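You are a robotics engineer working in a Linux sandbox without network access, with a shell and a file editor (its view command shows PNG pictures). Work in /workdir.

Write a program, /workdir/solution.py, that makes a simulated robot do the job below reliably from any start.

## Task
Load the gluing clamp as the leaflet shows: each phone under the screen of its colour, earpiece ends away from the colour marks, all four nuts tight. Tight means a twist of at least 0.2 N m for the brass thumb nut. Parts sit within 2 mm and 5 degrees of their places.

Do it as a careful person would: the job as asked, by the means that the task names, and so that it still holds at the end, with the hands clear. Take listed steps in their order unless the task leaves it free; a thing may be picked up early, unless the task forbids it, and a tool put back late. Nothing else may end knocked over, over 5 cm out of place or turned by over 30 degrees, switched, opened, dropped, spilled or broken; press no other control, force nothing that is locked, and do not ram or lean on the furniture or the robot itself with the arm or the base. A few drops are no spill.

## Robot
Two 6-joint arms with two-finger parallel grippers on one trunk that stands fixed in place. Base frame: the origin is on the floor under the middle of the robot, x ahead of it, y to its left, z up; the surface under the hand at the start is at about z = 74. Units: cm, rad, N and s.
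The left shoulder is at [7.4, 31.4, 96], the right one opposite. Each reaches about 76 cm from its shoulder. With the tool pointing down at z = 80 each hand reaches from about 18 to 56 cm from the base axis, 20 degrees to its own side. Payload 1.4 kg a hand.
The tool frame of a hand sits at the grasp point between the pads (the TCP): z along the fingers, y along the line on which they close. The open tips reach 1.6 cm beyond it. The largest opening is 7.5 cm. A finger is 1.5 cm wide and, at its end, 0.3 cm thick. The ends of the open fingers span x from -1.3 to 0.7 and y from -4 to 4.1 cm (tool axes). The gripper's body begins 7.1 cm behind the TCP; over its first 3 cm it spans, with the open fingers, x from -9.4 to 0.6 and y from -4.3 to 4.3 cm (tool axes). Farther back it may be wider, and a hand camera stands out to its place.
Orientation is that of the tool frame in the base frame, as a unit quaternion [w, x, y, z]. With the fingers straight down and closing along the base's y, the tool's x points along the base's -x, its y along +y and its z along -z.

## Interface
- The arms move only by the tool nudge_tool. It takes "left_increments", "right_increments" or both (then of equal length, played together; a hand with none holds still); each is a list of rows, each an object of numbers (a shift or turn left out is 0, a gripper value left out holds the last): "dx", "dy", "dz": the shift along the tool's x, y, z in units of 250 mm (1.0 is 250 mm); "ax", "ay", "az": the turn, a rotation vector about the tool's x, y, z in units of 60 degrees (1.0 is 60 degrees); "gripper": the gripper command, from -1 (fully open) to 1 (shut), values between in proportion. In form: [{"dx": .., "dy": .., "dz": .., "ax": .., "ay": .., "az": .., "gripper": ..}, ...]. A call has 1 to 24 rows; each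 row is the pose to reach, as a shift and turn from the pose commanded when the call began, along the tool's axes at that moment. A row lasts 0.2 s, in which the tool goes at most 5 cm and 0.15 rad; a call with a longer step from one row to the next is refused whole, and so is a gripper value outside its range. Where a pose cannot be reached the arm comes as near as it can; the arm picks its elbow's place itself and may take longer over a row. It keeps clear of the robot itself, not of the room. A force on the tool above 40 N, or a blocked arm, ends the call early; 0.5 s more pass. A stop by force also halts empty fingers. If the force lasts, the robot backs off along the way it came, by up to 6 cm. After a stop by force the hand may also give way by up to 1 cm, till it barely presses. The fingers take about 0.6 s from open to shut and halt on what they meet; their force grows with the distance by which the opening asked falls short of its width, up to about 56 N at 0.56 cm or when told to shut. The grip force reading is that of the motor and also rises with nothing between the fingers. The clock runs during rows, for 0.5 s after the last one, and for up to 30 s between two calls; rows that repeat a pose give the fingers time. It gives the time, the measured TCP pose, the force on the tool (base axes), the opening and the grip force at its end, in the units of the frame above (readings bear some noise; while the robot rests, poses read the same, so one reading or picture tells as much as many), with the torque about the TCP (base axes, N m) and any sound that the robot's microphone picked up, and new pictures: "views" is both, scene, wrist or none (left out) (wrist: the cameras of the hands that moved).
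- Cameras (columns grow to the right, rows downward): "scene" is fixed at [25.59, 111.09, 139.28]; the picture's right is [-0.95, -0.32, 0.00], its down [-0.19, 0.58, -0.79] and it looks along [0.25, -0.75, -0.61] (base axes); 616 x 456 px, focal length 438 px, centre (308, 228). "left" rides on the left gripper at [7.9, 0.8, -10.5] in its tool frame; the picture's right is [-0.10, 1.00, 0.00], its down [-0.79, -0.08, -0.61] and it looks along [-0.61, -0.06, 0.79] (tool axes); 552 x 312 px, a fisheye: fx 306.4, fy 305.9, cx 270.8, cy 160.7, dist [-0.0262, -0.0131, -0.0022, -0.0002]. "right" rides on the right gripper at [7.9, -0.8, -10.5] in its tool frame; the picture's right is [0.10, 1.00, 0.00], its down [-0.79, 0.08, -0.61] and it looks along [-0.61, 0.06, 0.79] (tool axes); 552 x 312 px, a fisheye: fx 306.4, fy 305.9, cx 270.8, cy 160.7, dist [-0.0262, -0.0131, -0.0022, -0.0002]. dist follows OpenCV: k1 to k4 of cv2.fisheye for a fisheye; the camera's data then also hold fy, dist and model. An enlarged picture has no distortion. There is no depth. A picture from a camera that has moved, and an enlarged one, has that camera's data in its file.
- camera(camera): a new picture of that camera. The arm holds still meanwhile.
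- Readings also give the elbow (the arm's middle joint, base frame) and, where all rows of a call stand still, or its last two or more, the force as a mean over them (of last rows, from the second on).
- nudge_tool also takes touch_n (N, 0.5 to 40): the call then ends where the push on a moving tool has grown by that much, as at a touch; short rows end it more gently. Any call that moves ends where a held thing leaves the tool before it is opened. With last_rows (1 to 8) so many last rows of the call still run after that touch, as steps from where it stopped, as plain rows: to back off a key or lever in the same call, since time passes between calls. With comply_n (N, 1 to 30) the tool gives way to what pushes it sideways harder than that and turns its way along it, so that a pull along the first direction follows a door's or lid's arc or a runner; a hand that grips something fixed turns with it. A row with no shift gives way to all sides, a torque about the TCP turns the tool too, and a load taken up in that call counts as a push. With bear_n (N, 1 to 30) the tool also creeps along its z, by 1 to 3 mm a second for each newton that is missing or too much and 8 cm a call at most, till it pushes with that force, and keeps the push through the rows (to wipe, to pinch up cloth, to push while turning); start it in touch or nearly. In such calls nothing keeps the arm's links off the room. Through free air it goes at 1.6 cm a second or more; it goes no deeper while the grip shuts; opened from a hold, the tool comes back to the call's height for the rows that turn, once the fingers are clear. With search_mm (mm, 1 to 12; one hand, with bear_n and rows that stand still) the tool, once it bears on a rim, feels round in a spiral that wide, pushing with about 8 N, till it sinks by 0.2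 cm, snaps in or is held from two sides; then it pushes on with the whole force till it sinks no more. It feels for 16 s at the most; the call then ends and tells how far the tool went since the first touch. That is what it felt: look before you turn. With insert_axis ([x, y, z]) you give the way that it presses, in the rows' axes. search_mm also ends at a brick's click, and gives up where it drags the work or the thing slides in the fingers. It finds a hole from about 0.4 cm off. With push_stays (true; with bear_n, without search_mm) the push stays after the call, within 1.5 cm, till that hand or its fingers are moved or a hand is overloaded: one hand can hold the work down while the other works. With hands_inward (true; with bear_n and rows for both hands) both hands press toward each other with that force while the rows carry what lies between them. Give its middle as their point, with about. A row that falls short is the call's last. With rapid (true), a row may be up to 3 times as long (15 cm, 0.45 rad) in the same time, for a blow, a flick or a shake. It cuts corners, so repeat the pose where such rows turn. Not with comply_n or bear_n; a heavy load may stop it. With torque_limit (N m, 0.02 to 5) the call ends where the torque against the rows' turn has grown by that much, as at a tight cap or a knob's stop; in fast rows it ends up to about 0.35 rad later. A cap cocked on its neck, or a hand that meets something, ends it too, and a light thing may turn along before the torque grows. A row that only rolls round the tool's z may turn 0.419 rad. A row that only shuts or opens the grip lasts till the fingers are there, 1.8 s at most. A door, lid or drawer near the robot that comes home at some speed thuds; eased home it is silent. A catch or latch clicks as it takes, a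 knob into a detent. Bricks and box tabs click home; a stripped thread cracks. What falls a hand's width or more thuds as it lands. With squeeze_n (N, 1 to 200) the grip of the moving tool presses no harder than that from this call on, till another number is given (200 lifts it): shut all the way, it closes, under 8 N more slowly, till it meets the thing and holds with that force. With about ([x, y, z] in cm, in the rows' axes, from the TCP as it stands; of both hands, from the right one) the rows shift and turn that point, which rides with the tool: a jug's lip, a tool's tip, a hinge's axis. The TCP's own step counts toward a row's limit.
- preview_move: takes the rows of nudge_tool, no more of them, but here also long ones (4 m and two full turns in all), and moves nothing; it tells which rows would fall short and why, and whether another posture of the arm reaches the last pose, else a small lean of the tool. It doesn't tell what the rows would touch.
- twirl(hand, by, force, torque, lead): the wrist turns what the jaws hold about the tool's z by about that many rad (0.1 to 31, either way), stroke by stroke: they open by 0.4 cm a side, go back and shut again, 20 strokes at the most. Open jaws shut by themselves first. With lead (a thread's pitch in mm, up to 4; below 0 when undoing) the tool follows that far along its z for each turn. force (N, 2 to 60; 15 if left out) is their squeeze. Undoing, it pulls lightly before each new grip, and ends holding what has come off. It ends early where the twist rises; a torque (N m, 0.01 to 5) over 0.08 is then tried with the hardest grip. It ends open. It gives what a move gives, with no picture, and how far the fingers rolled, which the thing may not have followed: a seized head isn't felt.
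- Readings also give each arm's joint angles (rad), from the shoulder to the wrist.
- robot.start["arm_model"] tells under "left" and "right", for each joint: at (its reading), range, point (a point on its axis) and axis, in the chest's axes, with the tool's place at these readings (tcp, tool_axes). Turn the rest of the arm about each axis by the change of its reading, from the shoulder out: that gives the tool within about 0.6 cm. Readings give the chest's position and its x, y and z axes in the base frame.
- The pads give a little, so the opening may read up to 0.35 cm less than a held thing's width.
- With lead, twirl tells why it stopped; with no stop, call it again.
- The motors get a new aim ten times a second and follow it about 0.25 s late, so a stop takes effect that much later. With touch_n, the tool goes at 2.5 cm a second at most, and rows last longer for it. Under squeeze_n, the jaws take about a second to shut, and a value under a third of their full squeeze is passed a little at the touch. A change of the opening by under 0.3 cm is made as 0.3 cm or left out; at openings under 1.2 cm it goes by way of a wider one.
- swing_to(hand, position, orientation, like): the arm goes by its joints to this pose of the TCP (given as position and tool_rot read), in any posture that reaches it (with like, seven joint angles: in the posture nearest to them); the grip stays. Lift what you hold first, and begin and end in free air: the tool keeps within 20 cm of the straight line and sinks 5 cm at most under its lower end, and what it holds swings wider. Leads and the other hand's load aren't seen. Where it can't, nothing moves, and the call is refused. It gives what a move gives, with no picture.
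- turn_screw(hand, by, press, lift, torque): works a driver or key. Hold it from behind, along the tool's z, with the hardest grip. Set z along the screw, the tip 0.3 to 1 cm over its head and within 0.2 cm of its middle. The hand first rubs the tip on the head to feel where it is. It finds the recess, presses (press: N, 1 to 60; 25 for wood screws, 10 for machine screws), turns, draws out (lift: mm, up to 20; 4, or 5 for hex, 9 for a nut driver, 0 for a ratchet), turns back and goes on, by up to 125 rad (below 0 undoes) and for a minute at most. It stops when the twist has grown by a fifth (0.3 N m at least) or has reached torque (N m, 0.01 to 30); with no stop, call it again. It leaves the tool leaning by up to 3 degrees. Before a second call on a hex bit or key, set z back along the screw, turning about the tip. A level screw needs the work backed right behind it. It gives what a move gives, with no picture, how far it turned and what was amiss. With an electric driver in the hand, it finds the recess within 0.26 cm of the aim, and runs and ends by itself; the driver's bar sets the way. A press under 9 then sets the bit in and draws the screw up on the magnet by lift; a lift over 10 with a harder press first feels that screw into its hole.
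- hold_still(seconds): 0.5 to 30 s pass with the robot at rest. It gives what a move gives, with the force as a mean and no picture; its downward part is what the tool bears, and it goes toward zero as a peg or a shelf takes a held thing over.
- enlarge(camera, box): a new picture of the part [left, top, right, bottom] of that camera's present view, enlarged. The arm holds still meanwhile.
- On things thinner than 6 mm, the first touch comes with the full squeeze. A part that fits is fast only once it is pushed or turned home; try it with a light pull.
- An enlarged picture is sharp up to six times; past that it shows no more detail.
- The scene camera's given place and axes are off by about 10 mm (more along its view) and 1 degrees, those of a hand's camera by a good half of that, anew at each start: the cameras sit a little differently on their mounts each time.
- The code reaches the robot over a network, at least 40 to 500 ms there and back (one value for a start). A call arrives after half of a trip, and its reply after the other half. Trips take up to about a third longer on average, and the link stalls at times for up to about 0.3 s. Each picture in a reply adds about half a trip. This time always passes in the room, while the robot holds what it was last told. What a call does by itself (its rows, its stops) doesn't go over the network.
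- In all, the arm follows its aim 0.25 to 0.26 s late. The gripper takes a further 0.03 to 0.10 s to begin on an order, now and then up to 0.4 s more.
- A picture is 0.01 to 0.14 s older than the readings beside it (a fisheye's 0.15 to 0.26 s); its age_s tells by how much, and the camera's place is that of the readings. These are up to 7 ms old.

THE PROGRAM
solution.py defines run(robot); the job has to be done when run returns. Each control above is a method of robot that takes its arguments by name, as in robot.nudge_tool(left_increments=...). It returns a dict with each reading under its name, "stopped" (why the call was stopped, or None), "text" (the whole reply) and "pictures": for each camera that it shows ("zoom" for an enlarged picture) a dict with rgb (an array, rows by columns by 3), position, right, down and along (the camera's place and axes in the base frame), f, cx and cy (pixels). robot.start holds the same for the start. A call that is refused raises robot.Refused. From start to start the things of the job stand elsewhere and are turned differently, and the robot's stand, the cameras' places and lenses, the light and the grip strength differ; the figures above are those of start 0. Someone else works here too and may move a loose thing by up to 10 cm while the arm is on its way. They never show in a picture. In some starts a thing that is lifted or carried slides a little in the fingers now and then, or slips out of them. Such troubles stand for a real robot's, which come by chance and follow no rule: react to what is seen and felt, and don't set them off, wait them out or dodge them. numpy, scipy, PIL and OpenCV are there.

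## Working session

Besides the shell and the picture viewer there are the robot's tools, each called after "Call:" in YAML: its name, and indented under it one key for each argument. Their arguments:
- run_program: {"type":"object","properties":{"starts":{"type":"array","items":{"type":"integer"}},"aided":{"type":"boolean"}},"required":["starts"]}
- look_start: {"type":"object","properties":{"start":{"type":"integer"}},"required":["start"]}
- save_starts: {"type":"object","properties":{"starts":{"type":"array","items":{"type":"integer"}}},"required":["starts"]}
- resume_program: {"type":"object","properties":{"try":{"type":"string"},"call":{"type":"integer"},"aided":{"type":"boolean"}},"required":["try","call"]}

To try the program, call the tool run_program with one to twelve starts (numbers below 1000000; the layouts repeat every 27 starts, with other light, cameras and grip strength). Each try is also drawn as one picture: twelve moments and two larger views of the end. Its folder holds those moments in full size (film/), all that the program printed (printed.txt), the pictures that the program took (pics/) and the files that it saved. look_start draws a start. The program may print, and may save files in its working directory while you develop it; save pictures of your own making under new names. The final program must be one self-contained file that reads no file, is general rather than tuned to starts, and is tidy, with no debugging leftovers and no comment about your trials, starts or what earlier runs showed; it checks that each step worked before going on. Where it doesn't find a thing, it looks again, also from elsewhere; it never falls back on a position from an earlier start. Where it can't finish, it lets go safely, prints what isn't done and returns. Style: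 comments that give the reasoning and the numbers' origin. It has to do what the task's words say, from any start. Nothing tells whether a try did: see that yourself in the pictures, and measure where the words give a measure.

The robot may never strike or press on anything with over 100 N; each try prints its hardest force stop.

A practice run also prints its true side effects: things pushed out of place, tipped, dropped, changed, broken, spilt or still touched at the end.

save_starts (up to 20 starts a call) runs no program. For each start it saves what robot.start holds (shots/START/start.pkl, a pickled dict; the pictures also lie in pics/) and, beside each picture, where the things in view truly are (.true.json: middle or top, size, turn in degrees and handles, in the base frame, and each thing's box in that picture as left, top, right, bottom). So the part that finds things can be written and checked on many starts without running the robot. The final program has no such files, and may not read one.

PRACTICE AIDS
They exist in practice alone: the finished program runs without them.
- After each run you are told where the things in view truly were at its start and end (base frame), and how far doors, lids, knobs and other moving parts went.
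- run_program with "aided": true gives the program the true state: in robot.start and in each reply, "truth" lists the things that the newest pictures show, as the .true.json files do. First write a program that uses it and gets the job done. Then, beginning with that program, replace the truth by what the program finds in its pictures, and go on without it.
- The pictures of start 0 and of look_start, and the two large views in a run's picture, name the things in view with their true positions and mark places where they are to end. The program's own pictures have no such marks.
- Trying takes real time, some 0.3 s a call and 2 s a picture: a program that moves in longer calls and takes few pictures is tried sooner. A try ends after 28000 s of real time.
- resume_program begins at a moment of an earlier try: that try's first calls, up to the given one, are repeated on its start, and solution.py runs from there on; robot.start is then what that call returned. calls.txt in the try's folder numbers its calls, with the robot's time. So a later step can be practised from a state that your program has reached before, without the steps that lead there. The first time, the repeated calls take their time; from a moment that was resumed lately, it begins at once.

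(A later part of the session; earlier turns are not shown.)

```bash
cd /workdir && cat src/50_arm*
```

```text
class Trouble(Exception):
    """A step did not work out."""


def tool_axes(yaw, tilt=0.0, lean=0.0):
    """Fingers down, the camera looking along `yaw`; `tilt` swings the tips that way, `lean` to its left."""
    return turn(z=yaw) @ turn(y=-tilt) @ turn(x=lean) @ turn(y=np.pi)


class Arm:
    """Commands an arm in joint space, since its friction and its errors are those of the joints."""

    # Measured friction, in degrees of command: a joint rests within BAND of BIAS, trails by that much
    # as it slides, and begins to move under a pulse of one row of KICK. All are corrected in use.
    BIAS = np.array([0, -0.2, -0.5, 0, 0, 0]) * DEG
    BAND = np.array([0.4, 1.55, 1.1, 0.7, 0.7, 0.8]) * DEG
    KICK = np.array([1.2, 3.2, 1.6, 1.2, 1.25, 1.3]) * DEG
    # The joints' turns in a hop: they raise the tool by 2.5 cm, and cancel each other sideways.
    HOP = np.array([1.2, -2.0, -2.0, 2.6, 2.6, 2.4]) * DEG
    SHOULDER = np.eye(6)[1]

    def __init__(self, robot, side):
        self.robot, self.side, self.chain = robot, side, Chain(robot.start, side)
        self.bias, self.band, self.kick = self.BIAS, self.BAND, np.array([self.KICK] * 2)
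        self.errors, self.aim, self.mat = np.zeros(15), None, None
        self.take(robot.start)
        # The mount as the robot takes it to be, and as measured against the fingers.
        self.mount = self.given_mount = inv(self.T) @ camera_pose(robot.start['pictures'][side])

    def take(self, reply):
        """The readings of the angles are good to 0.0006 rad; those of the position, to 0.01 cm, refine them."""
        self.reply, self.opening = reply, reply[self.side + '_opening']
        q, (w, x, y, z) = self.chain.angles(reply[self.side + '_joint angles']), reply[self.side + '_tool_rot']
        read = pose(reply[self.side + '_position'], Rotation.from_quat((x, y, z, w)).as_matrix())
        weights = np.repeat((0.0006 / 0.01, 1), 3)
        J, miss = self.chain.jacobian(q) * weights[:, None], gap(self.chain.forward(q), read) * weights
        self.q = q + np.linalg.solve(J.T @ J + np.eye(6), J.T @ miss)

    # The readings' errors: an offset at each joint, sag at the three pitch joints that grows with
    # the hand's distance from them, and a small turn and shift of the hand.
    def bend(self, q, errors):
        out = self.chain.pivots(q).imag
        return errors[:6] + np.r_[0, errors[6:9] * (out[3] - out[:3]) / 30, 0, 0]

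    def true(self, q, errors=None):
        errors = self.errors if errors is None else errors
        return self.chain.forward(q + self.bend(q, errors)) @ pose(errors[12:], rot(errors[9:12]))

    def solve(self, T):
        q = self.chain.inverse(T @ inv(pose(self.errors[12:], rot(self.errors[9:12]))))
        return q - self.bend(q - self.errors[:6], self.errors)

    @property
    def T(self):
        return self.true(self.q)

    def slack(self, q):
        """How far the joints are from their ends, less room to command past the friction, in rad.

        The elbow keeps a bend of 0.3 rad, which costs only 0.6 cm of reach.
        """
        straight = -np.angle(self.chain.links[1] / self.chain.links[0])
        return min((q - self.chain.low).min() - 0.04, (self.chain.high - q).min() - 0.04, q[2] - straight - 0.3)

    def headroom(self, T):
        """How far the camera is from where the robot's body stops it or blocks its view: column and beam."""
        x, y, z = apply(T, self.given_mount[:3, 3])
        return min(norm((x, y) - self.chain.base[:2]) - 11, max(x - 20, z - 91, (x - 20 + z - 87) / 1.4))

    def reaches(self, T):
        return self.slack(self.solve(T)) > 0 and self.headroom(T) > 0

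    def within_reach(self, T):
        """The pose, shifted toward the arm's base or away from it as far as it has to be."""
        inward = unit((self.chain.base - T[:3, 3]) * (1, 1, 0))
        shifted = (shift(*d * inward) @ T for d in sorted(np.arange(-10, 30, 0.5), key=abs))
        return next(filter(self.reaches, shifted), T)

    def polar(self, azimuth, radius, z, yaw=0, tilt=0):
        """A pose about the arm's base; angles are in degrees, toward the robot's middle."""
        inward = -np.sign(self.chain.base[1]) * DEG
        return (pose(self.chain.base) @ turn(z=inward * azimuth) @ shift(radius, 0, z)
                @ tool_axes(inward * yaw, tilt * DEG))

    def bearing(self, point):
        x, y = (point - self.chain.base)[:2]
        return np.arctan2(y, x)

    def view(self, point, distance, yaw, tilt=0.0):
        """A pose that shows the point in the free part of the picture, 0.2 rad above the fingertips."""
        return pose(point) @ tool_axes(yaw, tilt) @ pose(-apply(self.mount, distance * unit(np.array([0, -0.2, 1]))))

    def sync(self):
        """Rows count from the commanded pose, which is unknown after a stop; this sets it anew."""
        T = self.chain.forward(self.q)
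        self.aim, (x, y, z, w) = self.q, Rotation.from_matrix(T[:3, :3]).as_quat()
        with suppress(self.robot.Refused):
            self.take(self.robot.swing_to(hand=self.side, position=T[:3, 3].tolist(), orientation=[w, x, y, z]))

    def row(self, aim):
        step = inv(self.chain.forward(self.aim)) @ self.chain.forward(aim)
        values = np.r_[step[:3, 3] / 25, rotvec(step[:3, :3]) / (60 * DEG)].tolist()
        return dict(zip(('dx', 'dy', 'dz', 'ax', 'ay', 'az'), values))

    def play(self, aims, opening=None, **options):
        """One row for each set of joint angles, or more where a step would be too long."""
        if self.aim is None:
            self.sync()
        steps = [self.aim]
        for aim in np.clip(aims, self.chain.low + 0.005, self.chain.high - 0.005):
            d = gap(self.chain.forward(steps[-1]), self.chain.forward(aim))
            steps += list(np.linspace(steps[-1], aim, int(max(norm(d[:3]) / 4.5, norm(d[3:]) / 0.14)) + 2)[1:])
        jaws = {} if opening is None else {'gripper': float(np.clip(1 - opening / 3.75, -1, 1))}
        for first in range(1, len(steps), 24):
            part = steps[first:first + 24]
            rows = [{**self.row(aim), **jaws} for aim in part]
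            self.take(self.robot.nudge_tool(**{self.side + '_increments': rows}, **options))
            fault = self.reply['stopped'] or [text for key, text in self.reply.items() if 'out of reach' in key]
            self.aim = None if fault else part[-1]
            if fault:
                raise Trouble(f'the {self.side} arm stopped: {fault}')

    def path(self, a, b, speed):
        """Rows from a to b: the TCP goes straight, eased at both ends, and turns as the joints would."""
        A, B = self.true(a), self.true(b)
        swing = np.abs(b - a)
        n = int(1.5 * max(norm(B[:3, 3] - A[:3, 3]) / speed, norm(swing[[0, 4, 5]]) / 0.14,
                          abs((b - a)[1:4].sum()) / 0.14)) + 2
        rows = []
        for t in (1 - np.cos(np.pi * np.arange(1, n) / n)) / 2:
            T = self.true(a + t * (b - a))
            q = self.solve(pose(A[:3, 3] + t * (B - A)[:3, 3], T[:3, :3]))
            rows.append(q if self.slack(q) > -0.1 else a + t * (b - a))
        return rows + [b]

    def friction(self, q):
        """The shoulder's grows with its load, and so with the reach; BAND holds at 42 cm."""
        radius = norm((self.chain.forward(q)[:3, 3] - self.chain.base)[:2])
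        return self.band * (1, max(radius, 30) / 42, 1, 1, 1, 1)

    def learn(self, miss, sense, gain):
        """Corrects by what turns in these senses fell short. Loads change often, the friction hardly."""
        miss = gain * np.abs(sense) * miss.clip(-0.8 * DEG, 0.8 * DEG)
        self.bias = np.clip(self.bias + miss, self.BIAS - DEG, self.BIAS + DEG)
        self.band = np.clip(self.band + 0.25 * sense * miss, 0.6 * self.BAND, 1.6 * self.BAND)

    @property
    def rest(self):
        """The command under which no joint creeps, and the arm neither presses nor springs when a load goes."""
        return self.q + self.bias

    def lead(self, rows):
        """Adds the friction to each joint in the sense in which it last turned; also gives the last senses."""
        aims, mark, sense = [], self.q, np.zeros(6)
        for q in rows:
            turned = np.abs(q - mark) > 0.1 * DEG
            sense, mark = np.where(turned, np.sign(q - mark), sense), np.where(turned, q, mark)
            aims.append(q + self.bias + sense * self.friction(q))
        return aims, sense

    def joints_for(self, goal):
        q = self.solve(goal)
        if self.slack(q) < -0.12:
            raise Trouble(f'the {self.side} arm does not reach {goal[:3, 3].round(1)}')
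        return q

    def rows_through(self, goals, speed):
        rows = [self.q]
        for goal in goals:
            rows += self.path(rows[-1], self.joints_for(goal), speed)
        return rows[1:]

    def follow(self, rows, **options):
        """Runs through the joint angles and comes to rest."""
        track = np.array([self.q, *rows])
        aims, sense = self.lead(rows)
        self.play(aims + aims[-1:] * 2, **options)
        # Only a joint that ends on a long turn in one sense shows how it trails.
        self.learn(track[-1] - self.q, sense * (sense * (track[-1] - track[-4:][0]) > 2 * DEG), 0.25)

    def go(self, *goals, speed=4.0, **options):
        """Moves through the poses at up to `speed` cm a row."""
        rows = self.rows_through(goals, speed)
        try:
            self.follow(rows, **options)
        except Trouble:
            # A row on the way that fell short of the robot's own body does no harm if the goal is reached.
            if self.reply['stopped']:
                raise
            self.follow(self.rows_through(goals[-1:], speed), **options)
        note('go', self.side, rows[-1], 'miss', (self.q - rows[-1]) / DEG, gap(goals[-1], self.T)[:3])  # dev

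    def hop(self, q):
        """Rises, first by the shoulder alone so as to drag nothing, and comes down onto the joint angles.

        Every joint ends on a turn in a known sense, which repeats to about 0.07 cm.
        """
        away, friction = np.sign(self.HOP), self.friction(q)
        self.play([self.rest - self.SHOULDER * (friction + 2 * DEG)] * 2
                  + [q + self.bias - away * friction + share * (self.HOP + 2 * away * friction)
                     for share in (1, 1, 1, 0.83, 0.67, 0.5, 0.33, 0.17, 0, 0, 0)])
        self.learn(q - self.q, -away, 0.5)
        note('hop', (self.q - q) / DEG, gap(self.true(q), self.T)[:3], self.bias / DEG, self.band / DEG)  # dev

    def pulse(self, turns):
        """Turns joints by less than their friction: a pulse moves one by about half its excess."""
        before, sense = self.q, np.sign(turns)
        which = (sense > 0).astype(int), range(6)
        self.play([self.rest + sense * self.kick[which] + turns / 0.55, self.rest, self.rest])
        short = sense * (turns - (self.q - before))
        stuck = sense * (self.q - before) < 0.04 * DEG
        self.kick[which] += np.where(stuck & (sense != 0), 0.12 * DEG, np.clip(0.6 * short, -0.15 * DEG, 0.1 * DEG))
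        self.kick = self.kick.clip(0.6 * self.KICK, 1.5 * self.KICK)
        note('pulse', turns / DEG, (self.q - before) / DEG)  # dev

    def turns_to(self, held, goal):
        """Turns of the shoulder and the wrist that give a frame on the tool the goal's place and heading."""
        T, joints, turns = self.T @ held, [1, 3, 4, 5], np.zeros(6)
        J = np.array([gap(T, self.true(self.q + d) @ held) for d in 1e-4 * np.eye(6)[joints]]).T / 1e-4
        turns[joints] = np.linalg.solve(J[[0, 1, 2, 5]], gap(T, goal)[[0, 1, 2, 5]])
        return turns

    def line_up(self, held, goal, height, within):
        """Sets the arm so that the shoulder alone will lower a frame on the tool onto the goal.

        Hops bring it near, and pulses of the wrist `within` so many cm. Tells whether it had to move.
        """
        over, hops, moves = self.joints_for(goal @ inv(held)) - self.shoulder_turn(height), 0, 0
        while moves < 8:
            turns = self.turns_to(held, goal)
            askew = norm(gap(goal, self.true(self.q + turns) @ held)[3:]) > 0.025 or abs(turns[3:]).max() > 2 * DEG
            # The levers, in cm, by which the wrist's joints move the ends of a part.
            turns *= np.abs(turns) * (0, 0, 0, 30, 24, 12) > within
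            if hops < 3 and (askew or not -0.45 < (self.T @ held - goal)[2, 3] - height < 0.7):
                hops += 1
                self.hop(over)
            elif turns.any():
                self.pulse(turns.clip(-3 * DEG, 3 * DEG))
            else:
                break
            moves += 1
        return moves > 0

    def shoulder_turn(self, depth):
        return self.SHOULDER * 0.01 * depth / (self.T - self.true(self.q + 0.01 * self.SHOULDER))[2, 3]

    def lower(self, depth):
        """Sinks by the shoulder alone, a little past the depth: the soft arm then presses with 1 to 3 N."""
        # From rest, the shoulder needs 0.8 degrees more than its friction to set off.
        push = self.SHOULDER * (np.maximum(self.shoulder_turn(depth) + 0.3 * DEG, 0.9 * DEG) + self.friction(self.q))
        before = self.T  # dev
        self.play(self.rest + np.outer((0.5, 0.7, 0.85, 1, 1, 1), push))
        note('lower', depth, push[1] / DEG, gap(before, self.T), self.reply[self.side + '_ft_force'])  # dev

    def lower_further(self, depth):
        """While its command still leads, the shoulder follows in steps as small as 0.3 degrees."""
        self.play([self.aim + self.shoulder_turn(depth)] * 2)

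    def wiggle(self, size):
        """Works the tool that many cm to and fro in a star, under the standing push, so that a hole finds its stud.

        The swivel and the wrist's pitch do it, on levers of about 48 and 22 cm: they have little friction.
        """
        middle, joints, aims = self.aim, np.eye(6)[[0, 3]], []
        for way, share in (((1, 0), 1), ((0, 1), 1), ((1, 1), 0.8), ((1, -1), 0.8), ((1, 1), 0.2)):
            swing = way * (self.band[[0, 3]] + share * size / np.array([48, 22])) @ joints
            aims += [middle + swing] * 2 + [middle - swing] * 2
        before = self.T  # dev
        self.play(aims + [middle] * 2)
        note('wiggle', size, gap(before, self.T) * [1, 1, 1, 57, 57, 57])  # dev

    def drag(self, way):
        """Pulls a heavy thing along. The arm is soft, so each joint is commanded ahead by all that it has lagged."""
        start, lead, length = self.T, np.zeros(6), norm(way)
        for _ in range(30):
            done = (self.T - start)[:3, 3] @ unit(way)
            if done > length - 0.25 or np.abs(lead).max() > 0.45:
                break
            q = self.solve(shift(*unit(way) * min(done + 0.8, length)) @ start)
            self.play([q + self.bias + lead] * 3)
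            lead += 0.9 * (q - self.q)
            note('drag', done, lead / DEG, gap(start, self.T) * [1, 1, 1, 57, 57, 57], self.reply[self.side + '_ft_force'])  # dev
        self.play([self.rest + share * lead for share in (0.6, 0.3, 0, 0)])

    def relax(self):
        self.play([self.rest])

    def grip(self, opening, squeeze=200):
        self.play([self.rest if self.aim is None else self.aim], opening, squeeze_n=squeeze)

    def look(self, box=None):
        if box is None:
            reply, name = self.robot.camera(camera=self.side), self.side
        else:
            reply, name = self.robot.enlarge(camera=self.side, box=[int(v) for v in box]), 'zoom'
        picture = Picture(reply['pictures'][name])
        picture.arm, picture.q, picture.opening = self, self.q, self.opening
        picture.n = LOG and LOG.n  # dev
        return self.locate(picture)

    def settle_in(self, pictures):
        """Takes the white balance from the mat, and the camera's place from the fingers in its view."""
        self.mat, fingers = mat_colour(pictures), make_fingers(self.opening)
        for picture in pictures:
            picture.T, picture.hand = self.given_mount, []
        found = max((fit(pictures, fingers, shift(x, y), 0.4, (0.5, 0.5, 0.008, 0.008))
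                     for x, y in grid(-0.9, 0.9, -0.9, 0.9, 0.45)), key=lambda s: s.share)
        note('fingers', self.side, found.share, gap(np.eye(4), found.T))  # dev
        if found.share > 0.5:
            self.mount = inv(found.T) @ self.given_mount

    def locate(self, picture):
        """Gives a picture its camera's pose by the errors as now known."""
        T = self.true(picture.q)
        picture.T, picture.mat = T @ self.mount, self.mat
        picture.hand = [(body, T) for body in finger_bodies(picture.opening)]
        return picture
```

```bash
cd /workdir && cat src/60_bench*
```

```text
# ---------------------------------------------------------------- the bench

# Spreads of a guess, as `fit` takes them.
LOOSE = (2.0, 2.0, 0.08, 0.1)  # at an unknown height
LYING = (1.0, 0.3, 0.03, 0.1)  # on the mat, or where it was last seen
LEVEL = (0.5, 0.01, 0.002, 0.05)  # flat on a known support


class Thing:
    def __init__(self, shape, T):
        self.shape, self.T = shape, T
        self.seat = None  # its pose in the bed's frame, once it is in place
        self.held = None  # its pose in the tool frame, while a hand has it
        self.followed = False  # whether it has had a look of its own

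    def covers(self, points, margin=0.0):
        return (np.abs(apply(inv(self.T), points)[..., :2]) < self.shape.half + margin).all(-1)

    def overlaps(self, other):
        return self.covers(other.T[:3, 3], 0.5) or other.covers(self.T[:3, 3], 0.5)


def like(shape, T, other):
    """Of the poses in which a shape looks the same as at T, the one with the nearest heading to the other."""
    angle = heading(inv(T) @ other)
    return T @ turn(z=angle - wrap(angle, shape.period) if shape.period else angle)


def from_afar(shape):
    """A shape with the symmetry that this one seems to have: a screen's ends are much alike."""
    return PLATEN if shape.kind == 'screen' else shape


class Bench:
    """Knows where the things are, in one world frame to which both arms are calibrated."""

    # Views over each arm's half of the table, as `Arm.polar` takes them, and others for a second look.
    SWEEP = [(-40, 24, 94, 25, -8), (-40, 39, 93, 20, 0), (0, 38, 92, -15, 0),
             (0, 22, 94, 0, -8), (40, 27, 94, -25, -8), (35, 40, 92, -25, 0)]
    SECOND_SWEEP = [(-55, 34, 95, 0, 0), (-45, 44, 90, 10, 10), (-25, 45, 90, 0, 10), (-20, 30, 92, -40, -5),
                    (-15, 26, 90, 70, 0), (20, 30, 92, 45, -5), (20, 45, 90, 0, 10), (50, 42, 92, 10, 0)]

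    def __init__(self, robot):
        self.robot = robot
        self.left, self.right = self.arms = Arm(robot, 'left'), Arm(robot, 'right')
        self.level = 74.0  # the table's height as the task gives it; the calibration refines it
        self.bed, self.things = None, []
        self.stands = []  # where screens have been taken off their stands
        self.random = np.random.default_rng(0)

    def park(self, arm):
        rest = arm.polar(-40, 26, self.level + 21)
        if norm(arm.T[:3, 3] - rest[:3, 3]) > 5:
            arm.go(*self.route(arm, rest))

    def travel(self, arm, goal, **options):
        """Takes an empty hand to the goal over everything; the other arm makes way first."""
        self.park(self.arms[arm is self.left])
        arm.go(*self.route(arm, goal), **options)

    def route(self, arm, goal):
        """A nut on a stud's tip reaches 8.3 cm over the table, and the fingertips 1.8 below the TCP."""
        ends, z = (arm.T, goal), self.level + 11.5
        if norm((goal - arm.T)[:2, 3]) < 2 and norm(gap(*ends)[3:]) < 0.15:
            return [goal]
        return [arm.within_reach(shift(z=z - T[2, 3]) @ T) for T in ends if T[2, 3] < z - 1] + [goal]

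    def tour(self, arm, goals):
        pictures = []
        for goal in goals:
            try:
                self.travel(arm, arm.within_reach(goal), opening=7.5)
                pictures.append(arm.look())
            except Trouble as trouble:
                print('A view is left out:', trouble)
        return pictures

    def circle_round(self, arm, point):
        """Views that turn each joint differently, so that their errors can be told apart."""
        return self.tour(arm, [arm.view(point, distance, arm.bearing(point) + yaw * DEG, tilt * DEG)
                               for distance, yaw, tilt in ((23, -55, 0), (27, -20, 25), (21, 0, 0), (23, 55, 0))])

    def detect(self, picture, shapes, fallen=False, trust=LYING):
        """The things of these shapes that the picture shows; of two in one place the likelier counts."""
        x, y, _ = picture.ground((270, 110), self.level)
        found, trust = [], LOOSE if fallen else trust
        for shape in shapes:
            for height in self.level + shape.top + np.array((-0.5, 1.3, 3.2) if fallen else (0,)):
                for T in picture.candidates(shape, shift(x, y, height), 28, COUNT.get(shape, 1) + 2):
                    seen = picture.sight(shape, T, 0.6, trust)
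                    if seen.colour > 0.6:
                        seen = self.other_ways(picture, shape, seen, trust, leaning=fallen)
                    if seen.merit > 0.76 and seen.share > 0.55 and seen.cover > 0.55 and seen.count > 20:
                        found.append((Thing(shape, seen.T), seen))
        kept = []
        for thing, seen in sorted(found, key=lambda f: -f[1].merit):
            if thing.shape is BED or not any(other.shape is not BED and thing.overlaps(other) for other, _ in kept):
                kept.append((thing, seen))
        return kept

    @staticmethod
    def other_ways(picture, shape, seen, trust, others=(), leaning=False):
        """The templates tell neither a screen's ends apart, nor how a thing leans."""
        if shape.kind == 'screen' and picture.right_way_round(shape, seen.T, others) < -0.15:
            seen = picture.sight(shape, seen.T @ turn(z=np.pi), 0.4, trust, others)
        tries = [seen]
        if shape is NUT and seen.share < 0.93:
            middle = seen.T[:3, 3] - (0, 0, 0.3)
            tries += [picture.sight(NUT, pose(middle, rot((*axis, 0))), 0.5, (1.0, 0.3, 0.3, 0.05), others)
                      for axis in np.vstack([circle(0.75, 8), [(0, 0)]])]
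        elif leaning and seen.share < 0.8:
            tries += [picture.sight(shape, seen.T @ turn(*axis), 0.6, (1.0, 1.0, 0.2, 0.1), others)
                      for axis in circle(0.25, 4)]
        return max(tries, key=lambda s: s.share - 0.05 * slope(s.T))

    def calibrate(self, sightings):
        """Finds the arms' errors under which all views agree on where each landmark lies flat."""
        shapes = list(dict.fromkeys(shape for _, shape, _ in sightings))
        first = {shape: seen.T for _, shape, seen in sorted(sightings, key=lambda s: s[2].merit)}
        # What the error model leaves over is about 0.1 cm and 0.003 rad.
        floor = np.diag([0.1] * 3 + [0.003] * 3) ** 2
        terms = [(self.arms.index(p.arm), p.q, shapes.index(shape),
                  inv(p.arm.true(p.q)) @ like(from_afar(shape), seen.T, first[shape]),
                  np.linalg.inv(np.linalg.cholesky(4 * seen.spread + floor))) for p, shape, seen in sightings]
        spreads = np.tile([0.04] * 6 + [0.012] * 3 + [0.008] * 3 + [0.25] * 3, 2)

        def misses(x):
            errors, places = x[:30].reshape(2, 15), x[31:].reshape(-1, 3)
            marks = [flat(u, v, x[30] + shape.top, yaw) for shape, (u, v, yaw) in zip(shapes, places)]
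            out = np.array([W @ gap(marks[k], self.arms[i].true(q, errors[i]) @ T) for i, q, k, T, W in terms])
            # A landmark that was mistaken or moved must not pull the rest.
            out /= (1 + (out ** 2).sum(1, keepdims=True) / 12) ** 0.4
            return np.r_[out.ravel(), x[:30] / spreads, (x[30] - 74.0) / 0.3]
        start = np.r_[self.left.errors, self.right.errors, self.level,
                      np.ravel([(*first[shape][:2, 3], heading(first[shape])) for shape in shapes])]
        x = least_squares(misses, start, x_scale='jac', max_nfev=30, ftol=1e-4).x
        self.left.errors, self.right.errors, self.level = x[:15], x[15:30], x[30]
        note('calibrated', x[30], '\n', x[:12] / DEG, x[12:15], '\n', x[15:27] / DEG, x[27:30], '\n', norm(misses(x)[:-31].reshape(-1, 6)))  # dev
        return {shape: flat(u, v, x[30] + shape.top, yaw) for shape, (u, v, yaw) in zip(shapes, x[31:].reshape(-1, 3))}

    def landmarks(self, pictures):
        """Sightings of the things that there is only one of."""
        shapes = [BED, *PHONE.values(), *SCREEN.values()]
        return [(picture, thing.shape, seen) for picture in pictures
                for thing, seen in self.detect(picture.arm.locate(picture), shapes, trust=LOOSE)
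                if seen.share > 0.7 and seen.merit > 0.82]

    def survey(self):
        pictures, sightings = [], []
        for arm in (self.right, self.left):
            taken = self.tour(arm, [arm.polar(*view) for view in self.SWEEP])
            arm.settle_in(taken)
            found = self.landmarks(taken)
            if len(found) < 3 or not any(shape is BED for _, shape, _ in sightings + found) and arm is self.left:
                more = self.tour(arm, [arm.polar(*view) for view in self.SECOND_SWEEP])
                taken, found = taken + more, found + self.landmarks(more)
            # The left arm loads the bed, so it is calibrated there; the right one at the screens.
            near = [seen.T[:3, 3] for _, shape, seen in found if shape.kind == ('bed', 'screen')[arm is self.right]]
            more = self.circle_round(arm, np.median(near, axis=0)) if near else []
            pictures, sightings = pictures + taken + more, sightings + found + self.landmarks(more)
        if not any(shape is BED for _, shape, _ in sightings):
            raise Trouble('the clamp bed was not found')
        self.bed = Thing(BED, self.calibrate(sightings)[BED])
        clues = self.clues(pictures, COUNT)
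        self.take_stock(clues)
        for arm in (self.left, self.right):
            if self.missing(COUNT):
                clues += self.clues(self.tour(arm, [arm.polar(*view) for view in self.SECOND_SWEEP]), COUNT)
                self.take_stock(clues)

    def missing(self, shapes):
        """The shapes of which too few are known, and those that they could be taken for."""
        kinds = {shape.kind for shape in shapes if sum(t.shape is shape for t in self.things) < COUNT[shape]}
        return [shape for shape in COUNT if shape.kind in kinds]

    def mistaken(self, picture, thing, seen):
        """Whether a known part of much the same size explains the picture in this place as well."""
        return any(picture.sight(t.shape, t.T, 0.4, LYING).merit > seen.merit - 0.03 for t in self.things
                   if t.shape.kind != thing.shape.kind and {t.shape, thing.shape}.isdisjoint((BAR, NUT))
                   and t.overlaps(thing))

    def clues(self, pictures, shapes, fallen=False):
        """Sightings of loose things. One that has fallen may lie beside the mat, on another or on the bed."""
        found = []
        for picture in pictures:
            for thing, seen in self.detect(picture.arm.locate(picture), shapes, fallen):
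                u, v, _ = apply(inv(self.bed.T), thing.T[:3, 3])
                # Behind the bed stands the leaflet, with drawings of all the parts.
                if (u < 12 or abs(v) > 24) and -0.8 < thing.T[2, 3] - self.level - thing.shape.thick < 7.5:
                    found += [(thing, seen)] * (not self.mistaken(picture, thing, seen))
        return found

    def enter(self, clues):
        """Enters what two sightings agree on, in place of what they contradict; returns what was seen once."""
        groups = {}
        for thing, seen in sorted(clues, key=lambda c: np.trace(c[1].spread[:3, :3]) / (c[1].merit - 0.7) ** 2):
            same = [t for t in groups if t.shape is thing.shape and norm((t.T - thing.T)[:3, 3]) < 1.3
                    and (t.shape is NUT or abs(wrap(heading(t.T) - heading(thing.T), np.pi)) < 0.3)]
            groups.setdefault((same + [thing])[0], []).append((seen.merit - 0.7) * seen.cover)
        ranked = sorted(groups, key=lambda t: -sum(groups[t]))
        stock = [thing for thing in self.things if thing.seat is not None]

        def fits(thing):
            # A thing may lie on another, but not in it, nor on one of its own kind.
            return sum(t.shape is thing.shape for t in stock) < COUNT[thing.shape] and not any(
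                thing.overlaps(t) and (t.shape.kind == thing.shape.kind or abs((t.T - thing.T)[2, 3]) < 0.25)
                for t in stock)
        for thing in [t for t in ranked if len(groups[t]) > 1] + self.things:
            if fits(thing):
                stock.append(thing)
        self.things = stock
        note('stock', *['\n  %s %s %.0f t%.0f n%d v%.2f' % (t.shape.name, t.T[:3, 3], heading(t.T) / DEG, slope(t.T) / DEG, len(groups[t]), sum(groups[t])) + ' -' * (t not in stock) for t in ranked])  # dev
        return [thing for thing in ranked if fits(thing) and not thing.followed]

    def take_stock(self, clues, fallen=False):
        """Enters the clues; a missing thing that was seen only once gets a look of its own."""
        for _ in range(5):
            leads = self.enter(clues)
            if not leads:
                break
            leads[0].followed = True
            pictures = self.tour(*self.view_of(leads[0].T[:3, 3], 22, self.random.choice((-25, 25))))
            clues += self.clues(pictures, self.missing([leads[0].shape]), fallen)

    def nearer(self, point):
        return min(self.arms, key=lambda arm: norm((point - arm.chain.base)[:2]))

    def view_of(self, point, distance, yaw):
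        """The nearer arm, and a view of the point from that many degrees off its bearing."""
        arm = self.nearer(point)
        # Tilting the hand brings the camera nearer to a far point, and tilting it back to a near one.
        tilts = np.arange(0, 0.6, 0.1) * np.sign(norm((point - arm.chain.base)[:2]) - 36)
        views = [arm.view(point, distance, arm.bearing(point) + yaw * DEG, tilt) for tilt in tilts]
        views = [lifted(T, max(0, self.level + 10.5 - T[2, 3])) for T in views]
        return arm, [next(filter(arm.reaches, views), views[-1])]

    def search(self, shapes, near=None):
        """Looks for missing things: round the place where one was last, else over the whole table."""
        if near is None:
            # Each time from other places, since glare may whiten a thing from one side.
            tours = [(arm, [arm.polar(*view + self.random.uniform(-1, 1, 5) * (8, 2, 2, 20, 5))])
                     for sweep in (self.SECOND_SWEEP, self.SWEEP) for arm in self.arms for view in sweep]
        else:
            tours = [self.view_of(near, *view) for view in ((27, 0), (29, 50), (29, -50), (21, 20))]
        clues = []
        for tour in tours:
            if self.missing(shapes):
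                clues += self.clues(self.tour(*tour), self.missing(shapes), True)
                self.take_stock(clues, True)

    def lose(self, thing):
        """Looks for a thing on whatever lies under its last place, and failing that, round about."""
        points = self.obstacles(thing)
        under = points[thing.covers(points) & (points[:, 2] < thing.T[2, 3]), 2]
        thing.T = flat(*thing.T[:2, 3], under.max(initial=self.level + 0.4) + thing.shape.thick, heading(thing.T))
        thing.seat, near, agreed = None, thing.T[:3, 3], 0
        for yaw, radius in ((-20, 6), (20, 1.0)):
            for picture in self.tour(*self.view_of(thing.T[:3, 3], 21, yaw)):
                before, seen = thing.T, self.spot(picture, thing, radius, LOOSE)
                agreed += bool(seen and norm((thing.T - before)[:3, 3]) < radius
                               and not self.mistaken(picture, thing, seen))
        if agreed < 2:
            self.things = [t for t in self.things if t is not thing]
            self.search([thing.shape], near)

    def look_at(self, thing):
        """Refreshes a thing's place; it may have been moved by up to 10 cm."""
        if not any(self.spot(picture, thing, 13) for picture in self.tour(*self.view_of(thing.T[:3, 3], 21, 0))):
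            self.lose(thing)
            raise Trouble(f'the {thing.shape.name} was not where it had been seen')

    def over(self, thing):
        """The bodies that may hide some of a thing."""
        return [(t.shape.solids[0], t.T) for t in self.things if (t.T - thing.T)[2, 3] > 0.1]

    def spot(self, picture, thing, radius, trust=LYING):
        """Looks for a thing within the radius of its last place; takes and returns the nearest good match."""
        shape, others, found = thing.shape, self.over(thing), []
        rivals = [t for t in self.things if t is not thing and t.shape.kind == shape.kind]
        yaws = heading(thing.T) + np.arange(-3, 4) * 0.6 / norm(shape.half) if radius < 5 and shape.period else None
        guesses = [like(from_afar(shape), T, thing.T)
                   for T in picture.candidates(shape, shift(*thing.T[:3, 3]), radius, 3, others, yaws)]
        for T, reach in [(thing.T, 0.15), (thing.T, 0.5)] + [(T, 0.5) for T in guesses]:
            if any(t.covers(T[:3, 3]) and (t.T - T)[2, 3] > -0.25 for t in rivals):
                continue
            seen = picture.sight(shape, T, reach, trust, others)
            seen = self.other_ways(picture, shape, seen, trust, others, trust is LOOSE)
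            note('  spot?', shape.name, seen.share, seen.colour, seen.cover, seen.count, gap(thing.T, seen.T))  # dev
            if seen.share > 0.55 and seen.merit > 0.66 and seen.cover > 0.35 and seen.count > 30:
                found.append(seen)
        seen = max(found, key=lambda s: s.share + s.colour / 2 - 0.01 * norm((s.T - thing.T)[:2, 3]), default=None)
        if seen:
            seen = picture.polish(shape, seen, trust, others)
            shown(picture, shape, seen)  # dev
            note('  spot', shape.name, seen.share, seen.colour, seen.cover, seen.count, gap(thing.T, like(shape, seen.T, thing.T)))  # dev
            thing.T = like(shape, seen.T, thing.T)
        return seen

    def spot_bed(self, picture):
        """Refreshes the bed's pose, and with it those of the things in place on it."""
        others = [(t.shape.solids[0], t.T) for t in self.things]
        trust = (0.5, 0.3, 0.015, 0.03)
        seen = picture.polish(BED, picture.sight(BED, self.bed.T, 0.5, trust, others), trust, others)
        if seen.share < 0.7:
            tries = picture.candidates(BED, self.bed.T, 12, 2, others, np.arange(-12, 13) * 0.03)
            tries += [self.bed.T @ shift(u, v) for u, v in circle(0.6, 4)]
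            seen = max([seen] + [picture.sight(BED, T, 0.5, (1.0, 0.3, 0.015, 0.05), others) for T in tries],
                       key=lambda s: s.share)
        note('  bed', seen.share, seen.count, gap(self.bed.T, seen.T), np.sqrt(np.diag(seen.spread))[:3])  # dev
        shown(picture, BED, seen)  # dev
        if seen.share < 0.5 or seen.count < 50:
            return False
        self.move_bed(seen.T)
        return True

    def move_bed(self, T):
        self.bed.T = T
        for thing in self.things:
            if thing.seat is not None:
                thing.T = T @ thing.seat

    def obstacles(self, but):
        """Points on everything that a hand could run into."""
        points = [apply(t.T, t.shape.skin) for t in self.things + [self.bed] if t is not but]
        points += [apply(T, STAND) for T in self.stands]
        # The robot itself, with the room that preview_move asks for: the trunk's front edge and the arms' columns.
        points.append(np.c_[np.full(100, 14.5), np.arange(-50, 50), np.full(100, 83.0)])
        points += [arm.chain.base + prism(circle(8), z, z + 2) for arm in self.arms for z in range(84, 104, 4)]
        return np.vstack(points)
```

```bash
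cd /workdir && cat src/70_hands*
```

```text
# ---------------------------------------------------------------- moving the parts

TIP = np.array([0.15, 0, 1.8])  # the point between the fingers that meets a table first, in the tool frame
SQUEEZE = {'phone': 20, 'screen': 12, 'pad': 6, 'platen': 20, 'bar': 50, 'nut': 20}
CLOSE_UP = (115, 0, 427, 312)  # the square of the fisheye's picture round the fingers
TILTS = np.array([0, 8, 16, 23, 29, 34, 39]) * DEG  # beyond these the camera sees a flat part almost edge on
STEEP_TILTS = np.r_[TILTS, 43 * DEG, 47 * DEG]  # at 53 degrees it would be as low as the fingertips


def cost_of(way):
    return way[0]


def pinch(depth, along, yaw, tilt):
    """The tool's pose in a part's frame, with the tips that far under its top face and ahead of its middle."""
    return shift(z=-depth) @ turn(z=yaw) @ shift(along) @ tool_axes(0, tilt) @ shift(*-TIP)


def nut_pinch(depth, yaw, tilt):
    """The pads reach 1.3 cm ahead of the tips when upright, and less the more they tilt.

    Tilted back, as for a nut that has tipped over, the hand swings about the middle of the nut's rim.
    """
    ahead = max(tilt, 0)
    return flat(0, 0, -0.45, yaw) @ turn(y=ahead - tilt) @ pinch(depth - 0.45, -0.55 + 0.6 * ahead, 0, ahead)


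@lru_cache
def pinches(shape):
    """Ways to hold a part across its width, each with a cost, cheapest first."""
    if shape is NUT:
        ways = [((tilt / 0.7) ** 2, nut_pinch(1.1, yaw, tilt))
                for tilt in np.r_[STEEP_TILTS, np.arange(-60, 0, 10) * DEG] for yaw in np.arange(0, 360, 15) * DEG]
    elif shape is BAR:
        # Tilted, and held toward its far end, a bar shows the hole in that end between the fingers.
        ways = [(((tilt - 0.28) / 0.15) ** 2 + ((along - 3) / 2) ** 2, pinch(0.9, along, yaw, tilt))
                for tilt in TILTS[2:5] for along in range(1, 5) for yaw in (0, np.pi)]
    else:
        # A hold a little short of the middle lets the camera see both ends.
        ways = [((tilt / 0.5) ** 2 + ((along + 1.3 - tilt) / 2.4) ** 2, pinch(shape.thick, along, yaw, tilt))
                for tilt in TILTS for along in np.arange(-4.3, 1.8, 0.5) for yaw in (0, np.pi)]
    return sorted(ways, key=cost_of)


@lru_cache
def shoves(shape):
    """Ways to push a part over the mat: the fingertips' way, and the part's pose after each cm, in its frame.

    The part slides along the force, and turns by the force's moment over the square of its friction's
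    mean lever. Within 0.4 rad of a side's normal the fingers do not slip.
    """
    (a, b), ways = shape.half, []
    spots = [((a, 1), (1, 0)), ((a, 0), (1, 0)), ((a - 1.2, b), (0, 1)), ((a - 3, b), (0, 1)), ((0, b), (0, 1))]
    for point, normal in {(tuple(np.multiply(p, s)), tuple(np.multiply(n, s))) for p, n in spots for s in CORNERS}:
        point, normal = np.r_[point, 0], np.r_[normal, 0]
        for aside in (-0.4, 0, 0.4):
            force = -rot((0, 0, aside)) @ normal
            spin = np.cross(point, force) / (0.65 * norm(shape.half)) ** 2
            step = flat(*np.r_[force, spin[2]] / norm(force + np.cross(spin, point)))
            poses = [np.linalg.matrix_power(step, n) for n in (0, *range(11))]
            ways.append(([point + 1.6 * normal] + [apply(T, point + 0.25 * normal) for T in poses[1:]], poses))
    return ways


def span(shape):
    """The opening to go round a part: little for the wide ones, for there is little room beside the studs."""
    return 2 * shape.half[1] + {NUT: 2.4, BAR: 1.6}.get(shape, 0.9)


class Hands(Bench):
    """Picks parts up and lays them down."""

    def __init__(self, robot):
        super().__init__(robot)
        self.load = None  # the arm, the thing in its hand and where that lay
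        self.failures = 0
        self.drawn = 0.0  # how far the bed has been pulled

    def room(self, T, opening, obstacles):
        """The least distance of the hand from the obstacles, but for those that the fingertips may stand on."""
        near = obstacles[norm(obstacles[:, :2] - T[:2, 3]) < 20]
        points, above = apply(inv(T), near), near[:, 2] > apply(T, TIP)[2] + 0.3
        return min(*[body.clearance(points[above]).min(initial=9) for body in finger_bodies(opening)],
                   CAMERA_BODY.clearance(points).min(initial=9),
                   apply(T, CAMERA_BODY.vertices)[:, 2].min() - self.level - 0.4)

    def pose_cost(self, arm, T, opening, obstacles):
        """How awkward a tool pose is; infinite where it is out of reach or runs into something."""
        slack = arm.slack(arm.solve(lifted(T, 1)))
        room = min(self.room(T, opening, obstacles), arm.headroom(T)) if slack > 0 else -1
        return np.inf if room < -0.15 else 3 * ramp(room, 0.7, -0.15) ** 2 + 1.5 * ramp(slack, 0.3, 0) ** 2

    def endings(self, arm, shape, goal, hold):
        """Poses that serve as well as the goal, each with a cost."""
        if shape is NUT:
            # Let go on the mat with a lean of up to 0.5 rad, a nut falls upright; the hand then tilts back less.
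            hand = hold @ turn(y=np.pi)
            lean = max(0, -np.arcsin(hand[2, 0]) - 0.55)
            upright = flat(*goal[:3, 3], arm.bearing(goal[:3, 3]))
            return [(abs(by) / 2 + lean, upright @ turn(z=by) @ turn(y=-lean) @ turn(z=-heading(hand)))
                    for by in (0, -0.7, 0.7, -1.4, 1.4) if not lean or goal[2, 3] < self.level + 5]
        # A bar's holes take the studs' tips even when it is rolled, which gains 0.45 cm of reach a degree.
        rolls = np.arange(-10, 11) * DEG if shape is BAR else [0]
        mouth = shift(z=-0.75)
        return [((roll / 0.06) ** 2, goal @ turn(z=yaw) @ mouth @ turn(x=roll) @ inv(mouth))
                for yaw in np.arange(0, 2 * np.pi, shape.period) for roll in sorted(rolls, key=abs)]

    def best_hold(self, arm, thing, start, goal):
        """The cheapest (cost, hold, end pose) to take a thing from one pose to another, or None."""
        obstacles, opening, best = self.obstacles(thing), span(thing.shape), (np.inf,)
        ground = apply(start, thing.shape.solids[0].vertices)[:, 2].min() - 0.5 * (thing.shape is NUT)
        tips = [TIP + (x, y, 0) for x in (0, -1.1) for y in (-opening / 2, opening / 2)]
        for cost, hold in pinches(thing.shape):
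            if cost > best[0]:
                break
            if apply(start @ hold, tips)[:, 2].min() < max(ground, self.level - 0.1) - 0.3:
                continue
            # After failures, chance has a say, so that the same one is not met for ever.
            cost += self.pose_cost(arm, start @ hold, opening, obstacles) + 0.3 * self.failures * self.random.random()
            for extra, T in self.endings(arm, thing.shape, goal, hold):
                total = cost + extra + self.pose_cost(arm, T @ hold, opening, obstacles) if cost + extra < best[0] else np.inf
                if total < best[0]:
                    best = total, hold, T
        return best if best[0] < np.inf else None

    def approach(self, arm, thing, hold):
        """Looks at a thing from over the hold. False where it lies too differently for the plan."""
        planned, back = thing.T, min(1, thing.shape.half[0] / 6)
        self.travel(arm, arm.within_reach(lifted(planned @ hold @ shift(back, 0, -1.5), 3)), opening=span(thing.shape))
        picture = arm.look()
        if not self.spot(picture, thing, 13):
            self.lose(thing)
            raise Trouble(f'the {thing.shape.name} was not where it had been seen')
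        d = gap(planned, thing.T)
        return norm(d[:3]) < 1.2 and norm(d[3:]) < (0.25 if thing.shape is NUT else 0.12)

    def pick(self, arm, thing, hold):
        shape, back = thing.shape, inv(hold)

        def look():
            before = thing.T
            if not self.spot(arm.look(CLOSE_UP), thing, 1.5) or abs(gap(before, thing.T)[5]) > 0.2:
                raise Trouble(f'the {shape.name} does not lie between the fingers as planned')
            return (arm.T @ back - thing.T)[2, 3]
        arm.line_up(back, thing.T, shape.thick + 1.0, 0.4)
        look()
        arm.line_up(back, thing.T, shape.thick + 1.0, 0.12)
        # Beside a stand or a nut, the mat does not stop the tips at the right depth.
        aloft = apply(thing.T @ hold, TIP)[2] > self.level + 0.65
        arm.lower((arm.T @ back - thing.T)[2, 3] - 0.2 * aloft)
        height = look()
        for _ in range(3):
            if height > 0.3 * shape.thick:
                arm.lower_further(height)
                height = look()
        note('before grip', slope(hold) / DEG, gap(thing.T @ hold, arm.T))  # dev
        if height > 0.65 * shape.thick:
            raise Trouble(f'the fingers did not get down beside the {shape.name}')
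        arm.relax()
        arm.grip(0, SQUEEZE[shape.kind])
        note('gripped', arm.opening, arm.reply[arm.side + '_grip_force'], gap(thing.T @ hold, arm.T))  # dev
        if not self.holds(arm, shape):
            raise Trouble(f'the fingers missed the {shape.name}')
        self.load, thing.held = (arm, thing, thing.T), inv(arm.T) @ thing.T
        thing.held[1, 3] = 0
        self.withdraw(arm, 2.5)
        self.spot_held(arm, arm.look(CLOSE_UP), thing, 0.3)

    @staticmethod
    def holds(arm, shape):
        """The opening reads up to 0.35 cm less than a held thing's width, and foam gives more."""
        return -(0.9 if shape is PAD else 0.45) < arm.opening - 2 * shape.half[1] < 0.2

    def spot_held(self, arm, picture, thing, reach=0.1):
        """Refreshes the pose in the hand: a part may slide along the fingers or tip between them."""
        if not self.holds(arm, thing.shape):
            raise Trouble(f'the {thing.shape.name} has left the fingers')
        shape = make_pad(arm.opening + 0.03) if thing.shape is PAD else thing.shape
        thing.T, trust = arm.T @ thing.held, (0.3, 0.3, 0.05, 0.03)
        seen = picture.sight(shape, thing.T, reach, trust)
        # A bar's long edges fit wherever it has slid to.
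        if seen.share < 0.75 or shape is BAR:
            pivot = shift(apply(inv(thing.held), TIP)[0])
            guesses = [thing.T @ pivot @ turn(y=tip) @ inv(pivot) @ shift(u, 0, w)
                       for u in (-1.2, -0.6, -0.25, 0, 0.25, 0.6, 1.2)
                       for w, tip in ((0, 0), (-0.4, 0), (0, -0.25), (0, -0.1), (0, 0.1), (0, 0.25))[:1 if seen.share > 0.75 else 6]]
            other = max((picture.sight(shape, T, 0.3, trust) for T in guesses), key=lambda s: s.share)
            seen = other if other.share > seen.share + 0.05 else seen
        note('  held', seen.share, seen.colour, seen.count, gap(thing.T, seen.T), np.sqrt(np.diag(seen.spread))[:3])  # dev
        shown(picture, thing.shape, seen)  # dev
        if seen.share < 0.5:
            raise Trouble(f'the {shape.name} is not made out in the fingers')
        thing.T, thing.held = seen.T, inv(arm.T) @ seen.T

    def carry(self, arm, thing, goal):
        """As low as clears everything, and by a lane before the bed, so that a slip does no harm."""
        held = thing.held
        start, obstacles = arm.T @ held, self.obstacles(thing)
        (_, a, _), (_, b, _) = (apply(inv(self.bed.T), T[:3, 3]) for T in (start, goal))
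        lane = []
        if thing.shape not in (BAR, NUT) and abs(b) < 16 < abs(a):
            lane = [apply(self.bed.T, (u, v, 0))[:2] for u, v in ((-14, np.sign(a) * 21), (-14, b / 2), (-5, 0.7 * b))]
        for z in max(start[2, 3], goal[2, 3] + 2.3) + np.array([0, 1.5, 3, 4.5, 6, 7.5]):
            stops = [lifted(start, z - start[2, 3])] + [pose((*p, z), goal[:3, :3]) for p in lane + [goal[:2, 3]]]
            stops = [arm.within_reach(T @ inv(held)) for T in stops + [lifted(goal, 2.3)]]
            way = [arm.true(q) for q in arm.rows_through(stops, 1.5)]
            if all(self.room(T, round(arm.opening, 1), obstacles) > 0.1
                   and thing.shape.solids[0].clearance(apply(inv(T @ held), obstacles)).min() > 0.9 for T in way):
                break
        note('carry at', z)  # dev
        try:
            arm.go(*stops)
        finally:
            thing.T = arm.T @ held

    def release(self, arm, thing):
        arm.grip(span(thing.shape))
        self.load = None

    @staticmethod
    def withdraw(arm, height=4):
        arm.go(arm.within_reach(lifted(arm.T, height)), speed=1.5)

    def set_down(self, arm, thing, goal):
        """Lays the held thing down where a few millimetres do not matter."""
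        self.carry(arm, thing, goal)
        self.spot_held(arm, arm.look(CLOSE_UP), thing)
        arm.line_up(thing.held, goal, 1.0, 0.2)
        arm.lower((arm.T @ thing.held - goal)[2, 3] + 0.15)
        arm.relax()
        thing.T = arm.T @ thing.held
        self.release(arm, thing)
        self.spot(arm.look(CLOSE_UP), thing, 1.5)
        note('set down', gap(goal, thing.T) * [1, 1, 1, 57, 57, 57])  # dev
        self.withdraw(arm)

    def miss(self, arm, thing, end):
        """How far the held thing is from a pose in the bed's frame; both are measured in one picture."""
        picture = arm.look(CLOSE_UP)
        self.spot_held(arm, picture, thing)
        if not (self.spot_bed(picture) or self.spot_bed(arm.look())):
            raise Trouble('the bed is not made out')
        miss = gap(end, inv(self.bed.T) @ thing.T)
        note('miss', miss * [1, 1, 1, 57, 57, 57])  # dev
        return miss

    def hover(self, arm, thing, end, miss):
        """Lines the held thing up over its place; returns its height over it."""
        for _ in range(3):
            if not arm.line_up(thing.held, self.bed.T @ end, 1.0, 0.05):
                break
            miss = self.miss(arm, thing, end)
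        return miss[2]

    def lay(self, arm, thing, end):
        """Lands a flat part, anew till it is within the play of its nest."""
        miss = self.miss(arm, thing, end)
        if thing.shape.kind == 'screen':
            # Tips that stand out under a screen meet the phone's rim first; it drops the rest.
            end = lifted(end, max(0, -apply(inv(thing.held), TIP)[2] - thing.shape.thick))
        for attempt in range(7):
            arm.lower(self.hover(arm, thing, end, miss))
            miss = self.miss(arm, thing, end)
            if miss[2] > 0.1 and norm(miss[:2]) < 0.2:
                arm.lower_further(0.4)
                miss = self.miss(arm, thing, end)
            arm.relax()
            if miss[2] < 0.3 and norm(miss[:2]) < 0.08 + 0.012 * attempt and abs(miss[5]) < 0.02:
                return
        raise Trouble(f'the {thing.shape.name} does not land in its place')

    def work_down(self, arm, thing, end, height, depth):
        """Lowers a bar or a nut to that depth under the studs' tips, with a wiggle wherever it hangs."""
        idle = 0
        while idle < 2:
            before, step = arm.T, min(max(height, 0) + 0.9, height + depth)
            arm.lower(step)
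            if (before - arm.T)[2, 3] < step - 0.3 or idle:
                arm.wiggle(0.6 + 0.3 * idle)
            miss = self.miss(arm, thing, end)
            # One end of a bar may hang while the other goes down; 0.01 rad of its slope is noise.
            last, height = height, miss[2] + (thing.shape is BAR) * STUD_V * max(0, abs(miss[3]) - 0.01)
            if norm(miss[:2]) > 0.9:
                break
            if height < 0.3 - depth:
                return height
            idle = idle + 1 if height > min(last, 0) - 0.3 else 0
        self.withdraw(arm, 1 - miss[2])

    def thread(self, arm, thing, end, seat):
        """Brings a bar or a nut from the studs' tips at `end` down to its seat."""
        depth = (end - seat)[2, 3]
        # The distance from the camera is the least sure, so the studs are felt for to either side of it.
        for offset in (0, 0.35, -0.35, 0, 0.7, -0.7):
            ahead = unit((inv(self.bed.T) @ arm.T)[:3, 0] * (-1, -1, 0))
            aim = shift(*offset * ahead) @ end
            height = self.hover(arm, thing, aim, self.miss(arm, thing, aim))
            height = self.work_down(arm, thing, end, height, min(depth, 1.7))
            if height is not None and thing.shape is BAR:
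                self.draw_near(arm, thing)
                height = self.work_down(arm, thing, end, self.miss(arm, thing, end)[2], depth - 0.15)
            if height is not None:
                return arm.relax()
        raise Trouble(f'the {thing.shape.name} does not go onto its studs')

    def draw_near(self, arm, bar):
        """With a bar on its studs as a handle, pulls the bed nearer if the next bar's place is out of reach.

        A hand that is upright across the bar reaches 51 cm. The bed may end 5 cm from where it stood.
        """
        beyond = STUD_U - apply(inv(self.bed.T), arm.chain.base)[0] - 51
        length = min(beyond, 3.8 - self.drawn)
        if length > 1 and not any(t.shape is BAR and t.seat is not None for t in self.things):
            before = arm.T
            try:
                arm.drag(-length * unit(self.bed.T[:3, 0] * (1, 1, 0)))
            finally:
                way = (arm.T - before)[:3, 3] * (1, 1, 0)
                self.drawn += norm(way)
                self.move_bed(shift(*way) @ self.bed.T)

    def put(self, arm, thing, end, seat):
        """Lands the held thing at `end`, from where it goes to its seat; both are in the bed's frame."""
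        self.carry(arm, thing, self.bed.T @ end)
        if thing.shape in (BAR, NUT):
            self.thread(arm, thing, end, seat)
        else:
            self.lay(arm, thing, end)
        self.release(arm, thing)
        thing.T = self.bed.T @ like(thing.shape, seat, end)
        self.check(arm.look(CLOSE_UP), thing, seat)
        self.withdraw(arm)

    def check(self, picture, thing, seat):
        """Enters a thing as in place or not, as the picture shows it."""
        shape, thing.seat = thing.shape, None
        seen = self.spot(picture, thing, 1.5)
        if not (seen and self.spot_bed(picture)):
            return False
        place = like(shape, inv(self.bed.T) @ thing.T, seat)
        if shape in (BAR, NUT):
            # The studs hold it in place, if only it is down on them.
            side, height, angle = 0.5, 0.35, 0.06 if shape is BAR else 0.15
        else:
            # A nest or a phone's lips leave 0.05 cm of play; the rest may use 0.15 of the 0.2 allowed.
            side, height, angle = 0.15 if shape in (PAD, PLATEN) else 0.11, 0.13, 0.035
            # Seen at a slant, height and distance trade off; a thing that lies flat settles that.
            guess = self.bed.T @ flat(*place[:2, 3], seat[2, 3], heading(place))
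            level = picture.sight(shape, guess, 0.3, LEVEL, self.over(thing))
            note('  free', seen.share, level.share, gap(seat, place) * [1, 1, 1, 57, 57, 57])  # dev
            if level.share > seen.share - 0.06:
                place = inv(self.bed.T) @ level.T
        miss = gap(seat, place)
        note('CHECK', shape.name, miss * [1, 1, 1, 57, 57, 57])  # dev
        if norm(miss[:2]) < side and miss[2] < height and norm(miss[3:]) < angle:
            thing.seat = place
        return thing.seat is not None

    def push(self, arm, thing, way, end):
        """Pushes a thing to `end` with the shut fingertips; the way and the end are in its frame."""
        planned = thing.T
        self.travel(arm, arm.within_reach(lifted(planned @ pose(UP, way[0][:3, :3]), 3.5)), opening=7.5)
        # From here the thing's height is known in this posture's own errors.
        self.spot(arm.look(), thing, 1.5)
        start = flat(*thing.T[:3, 3], heading(thing.T))
        arm.grip(0, SQUEEZE['pad'])
        arm.go(arm.within_reach(lifted(start @ way[0], 3)))
        arm.line_up(inv(way[0]), start, 1.3, 0.2)
        arm.lower((arm.T - start @ way[0])[2, 3] - 0.15)
        note('pressing', arm.reply[arm.side + '_ft_force'], gap(start @ way[0], arm.T))  # dev
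        thing.T = start @ end
        aims, _ = arm.lead([arm.solve(start @ T) for T in way[1:]])
        arm.play(np.repeat(aims + aims[-1:], 2, axis=0))
        note('dragged', arm.reply[arm.side + '_ft_force'], gap(start @ way[-1], arm.T))  # dev
        arm.go(start @ way[-2], lifted(start @ way[-2], 3), speed=1.5)
        note('predicted', gap(start, thing.T) * [1, 1, 1, 57, 57, 57])  # dev
```

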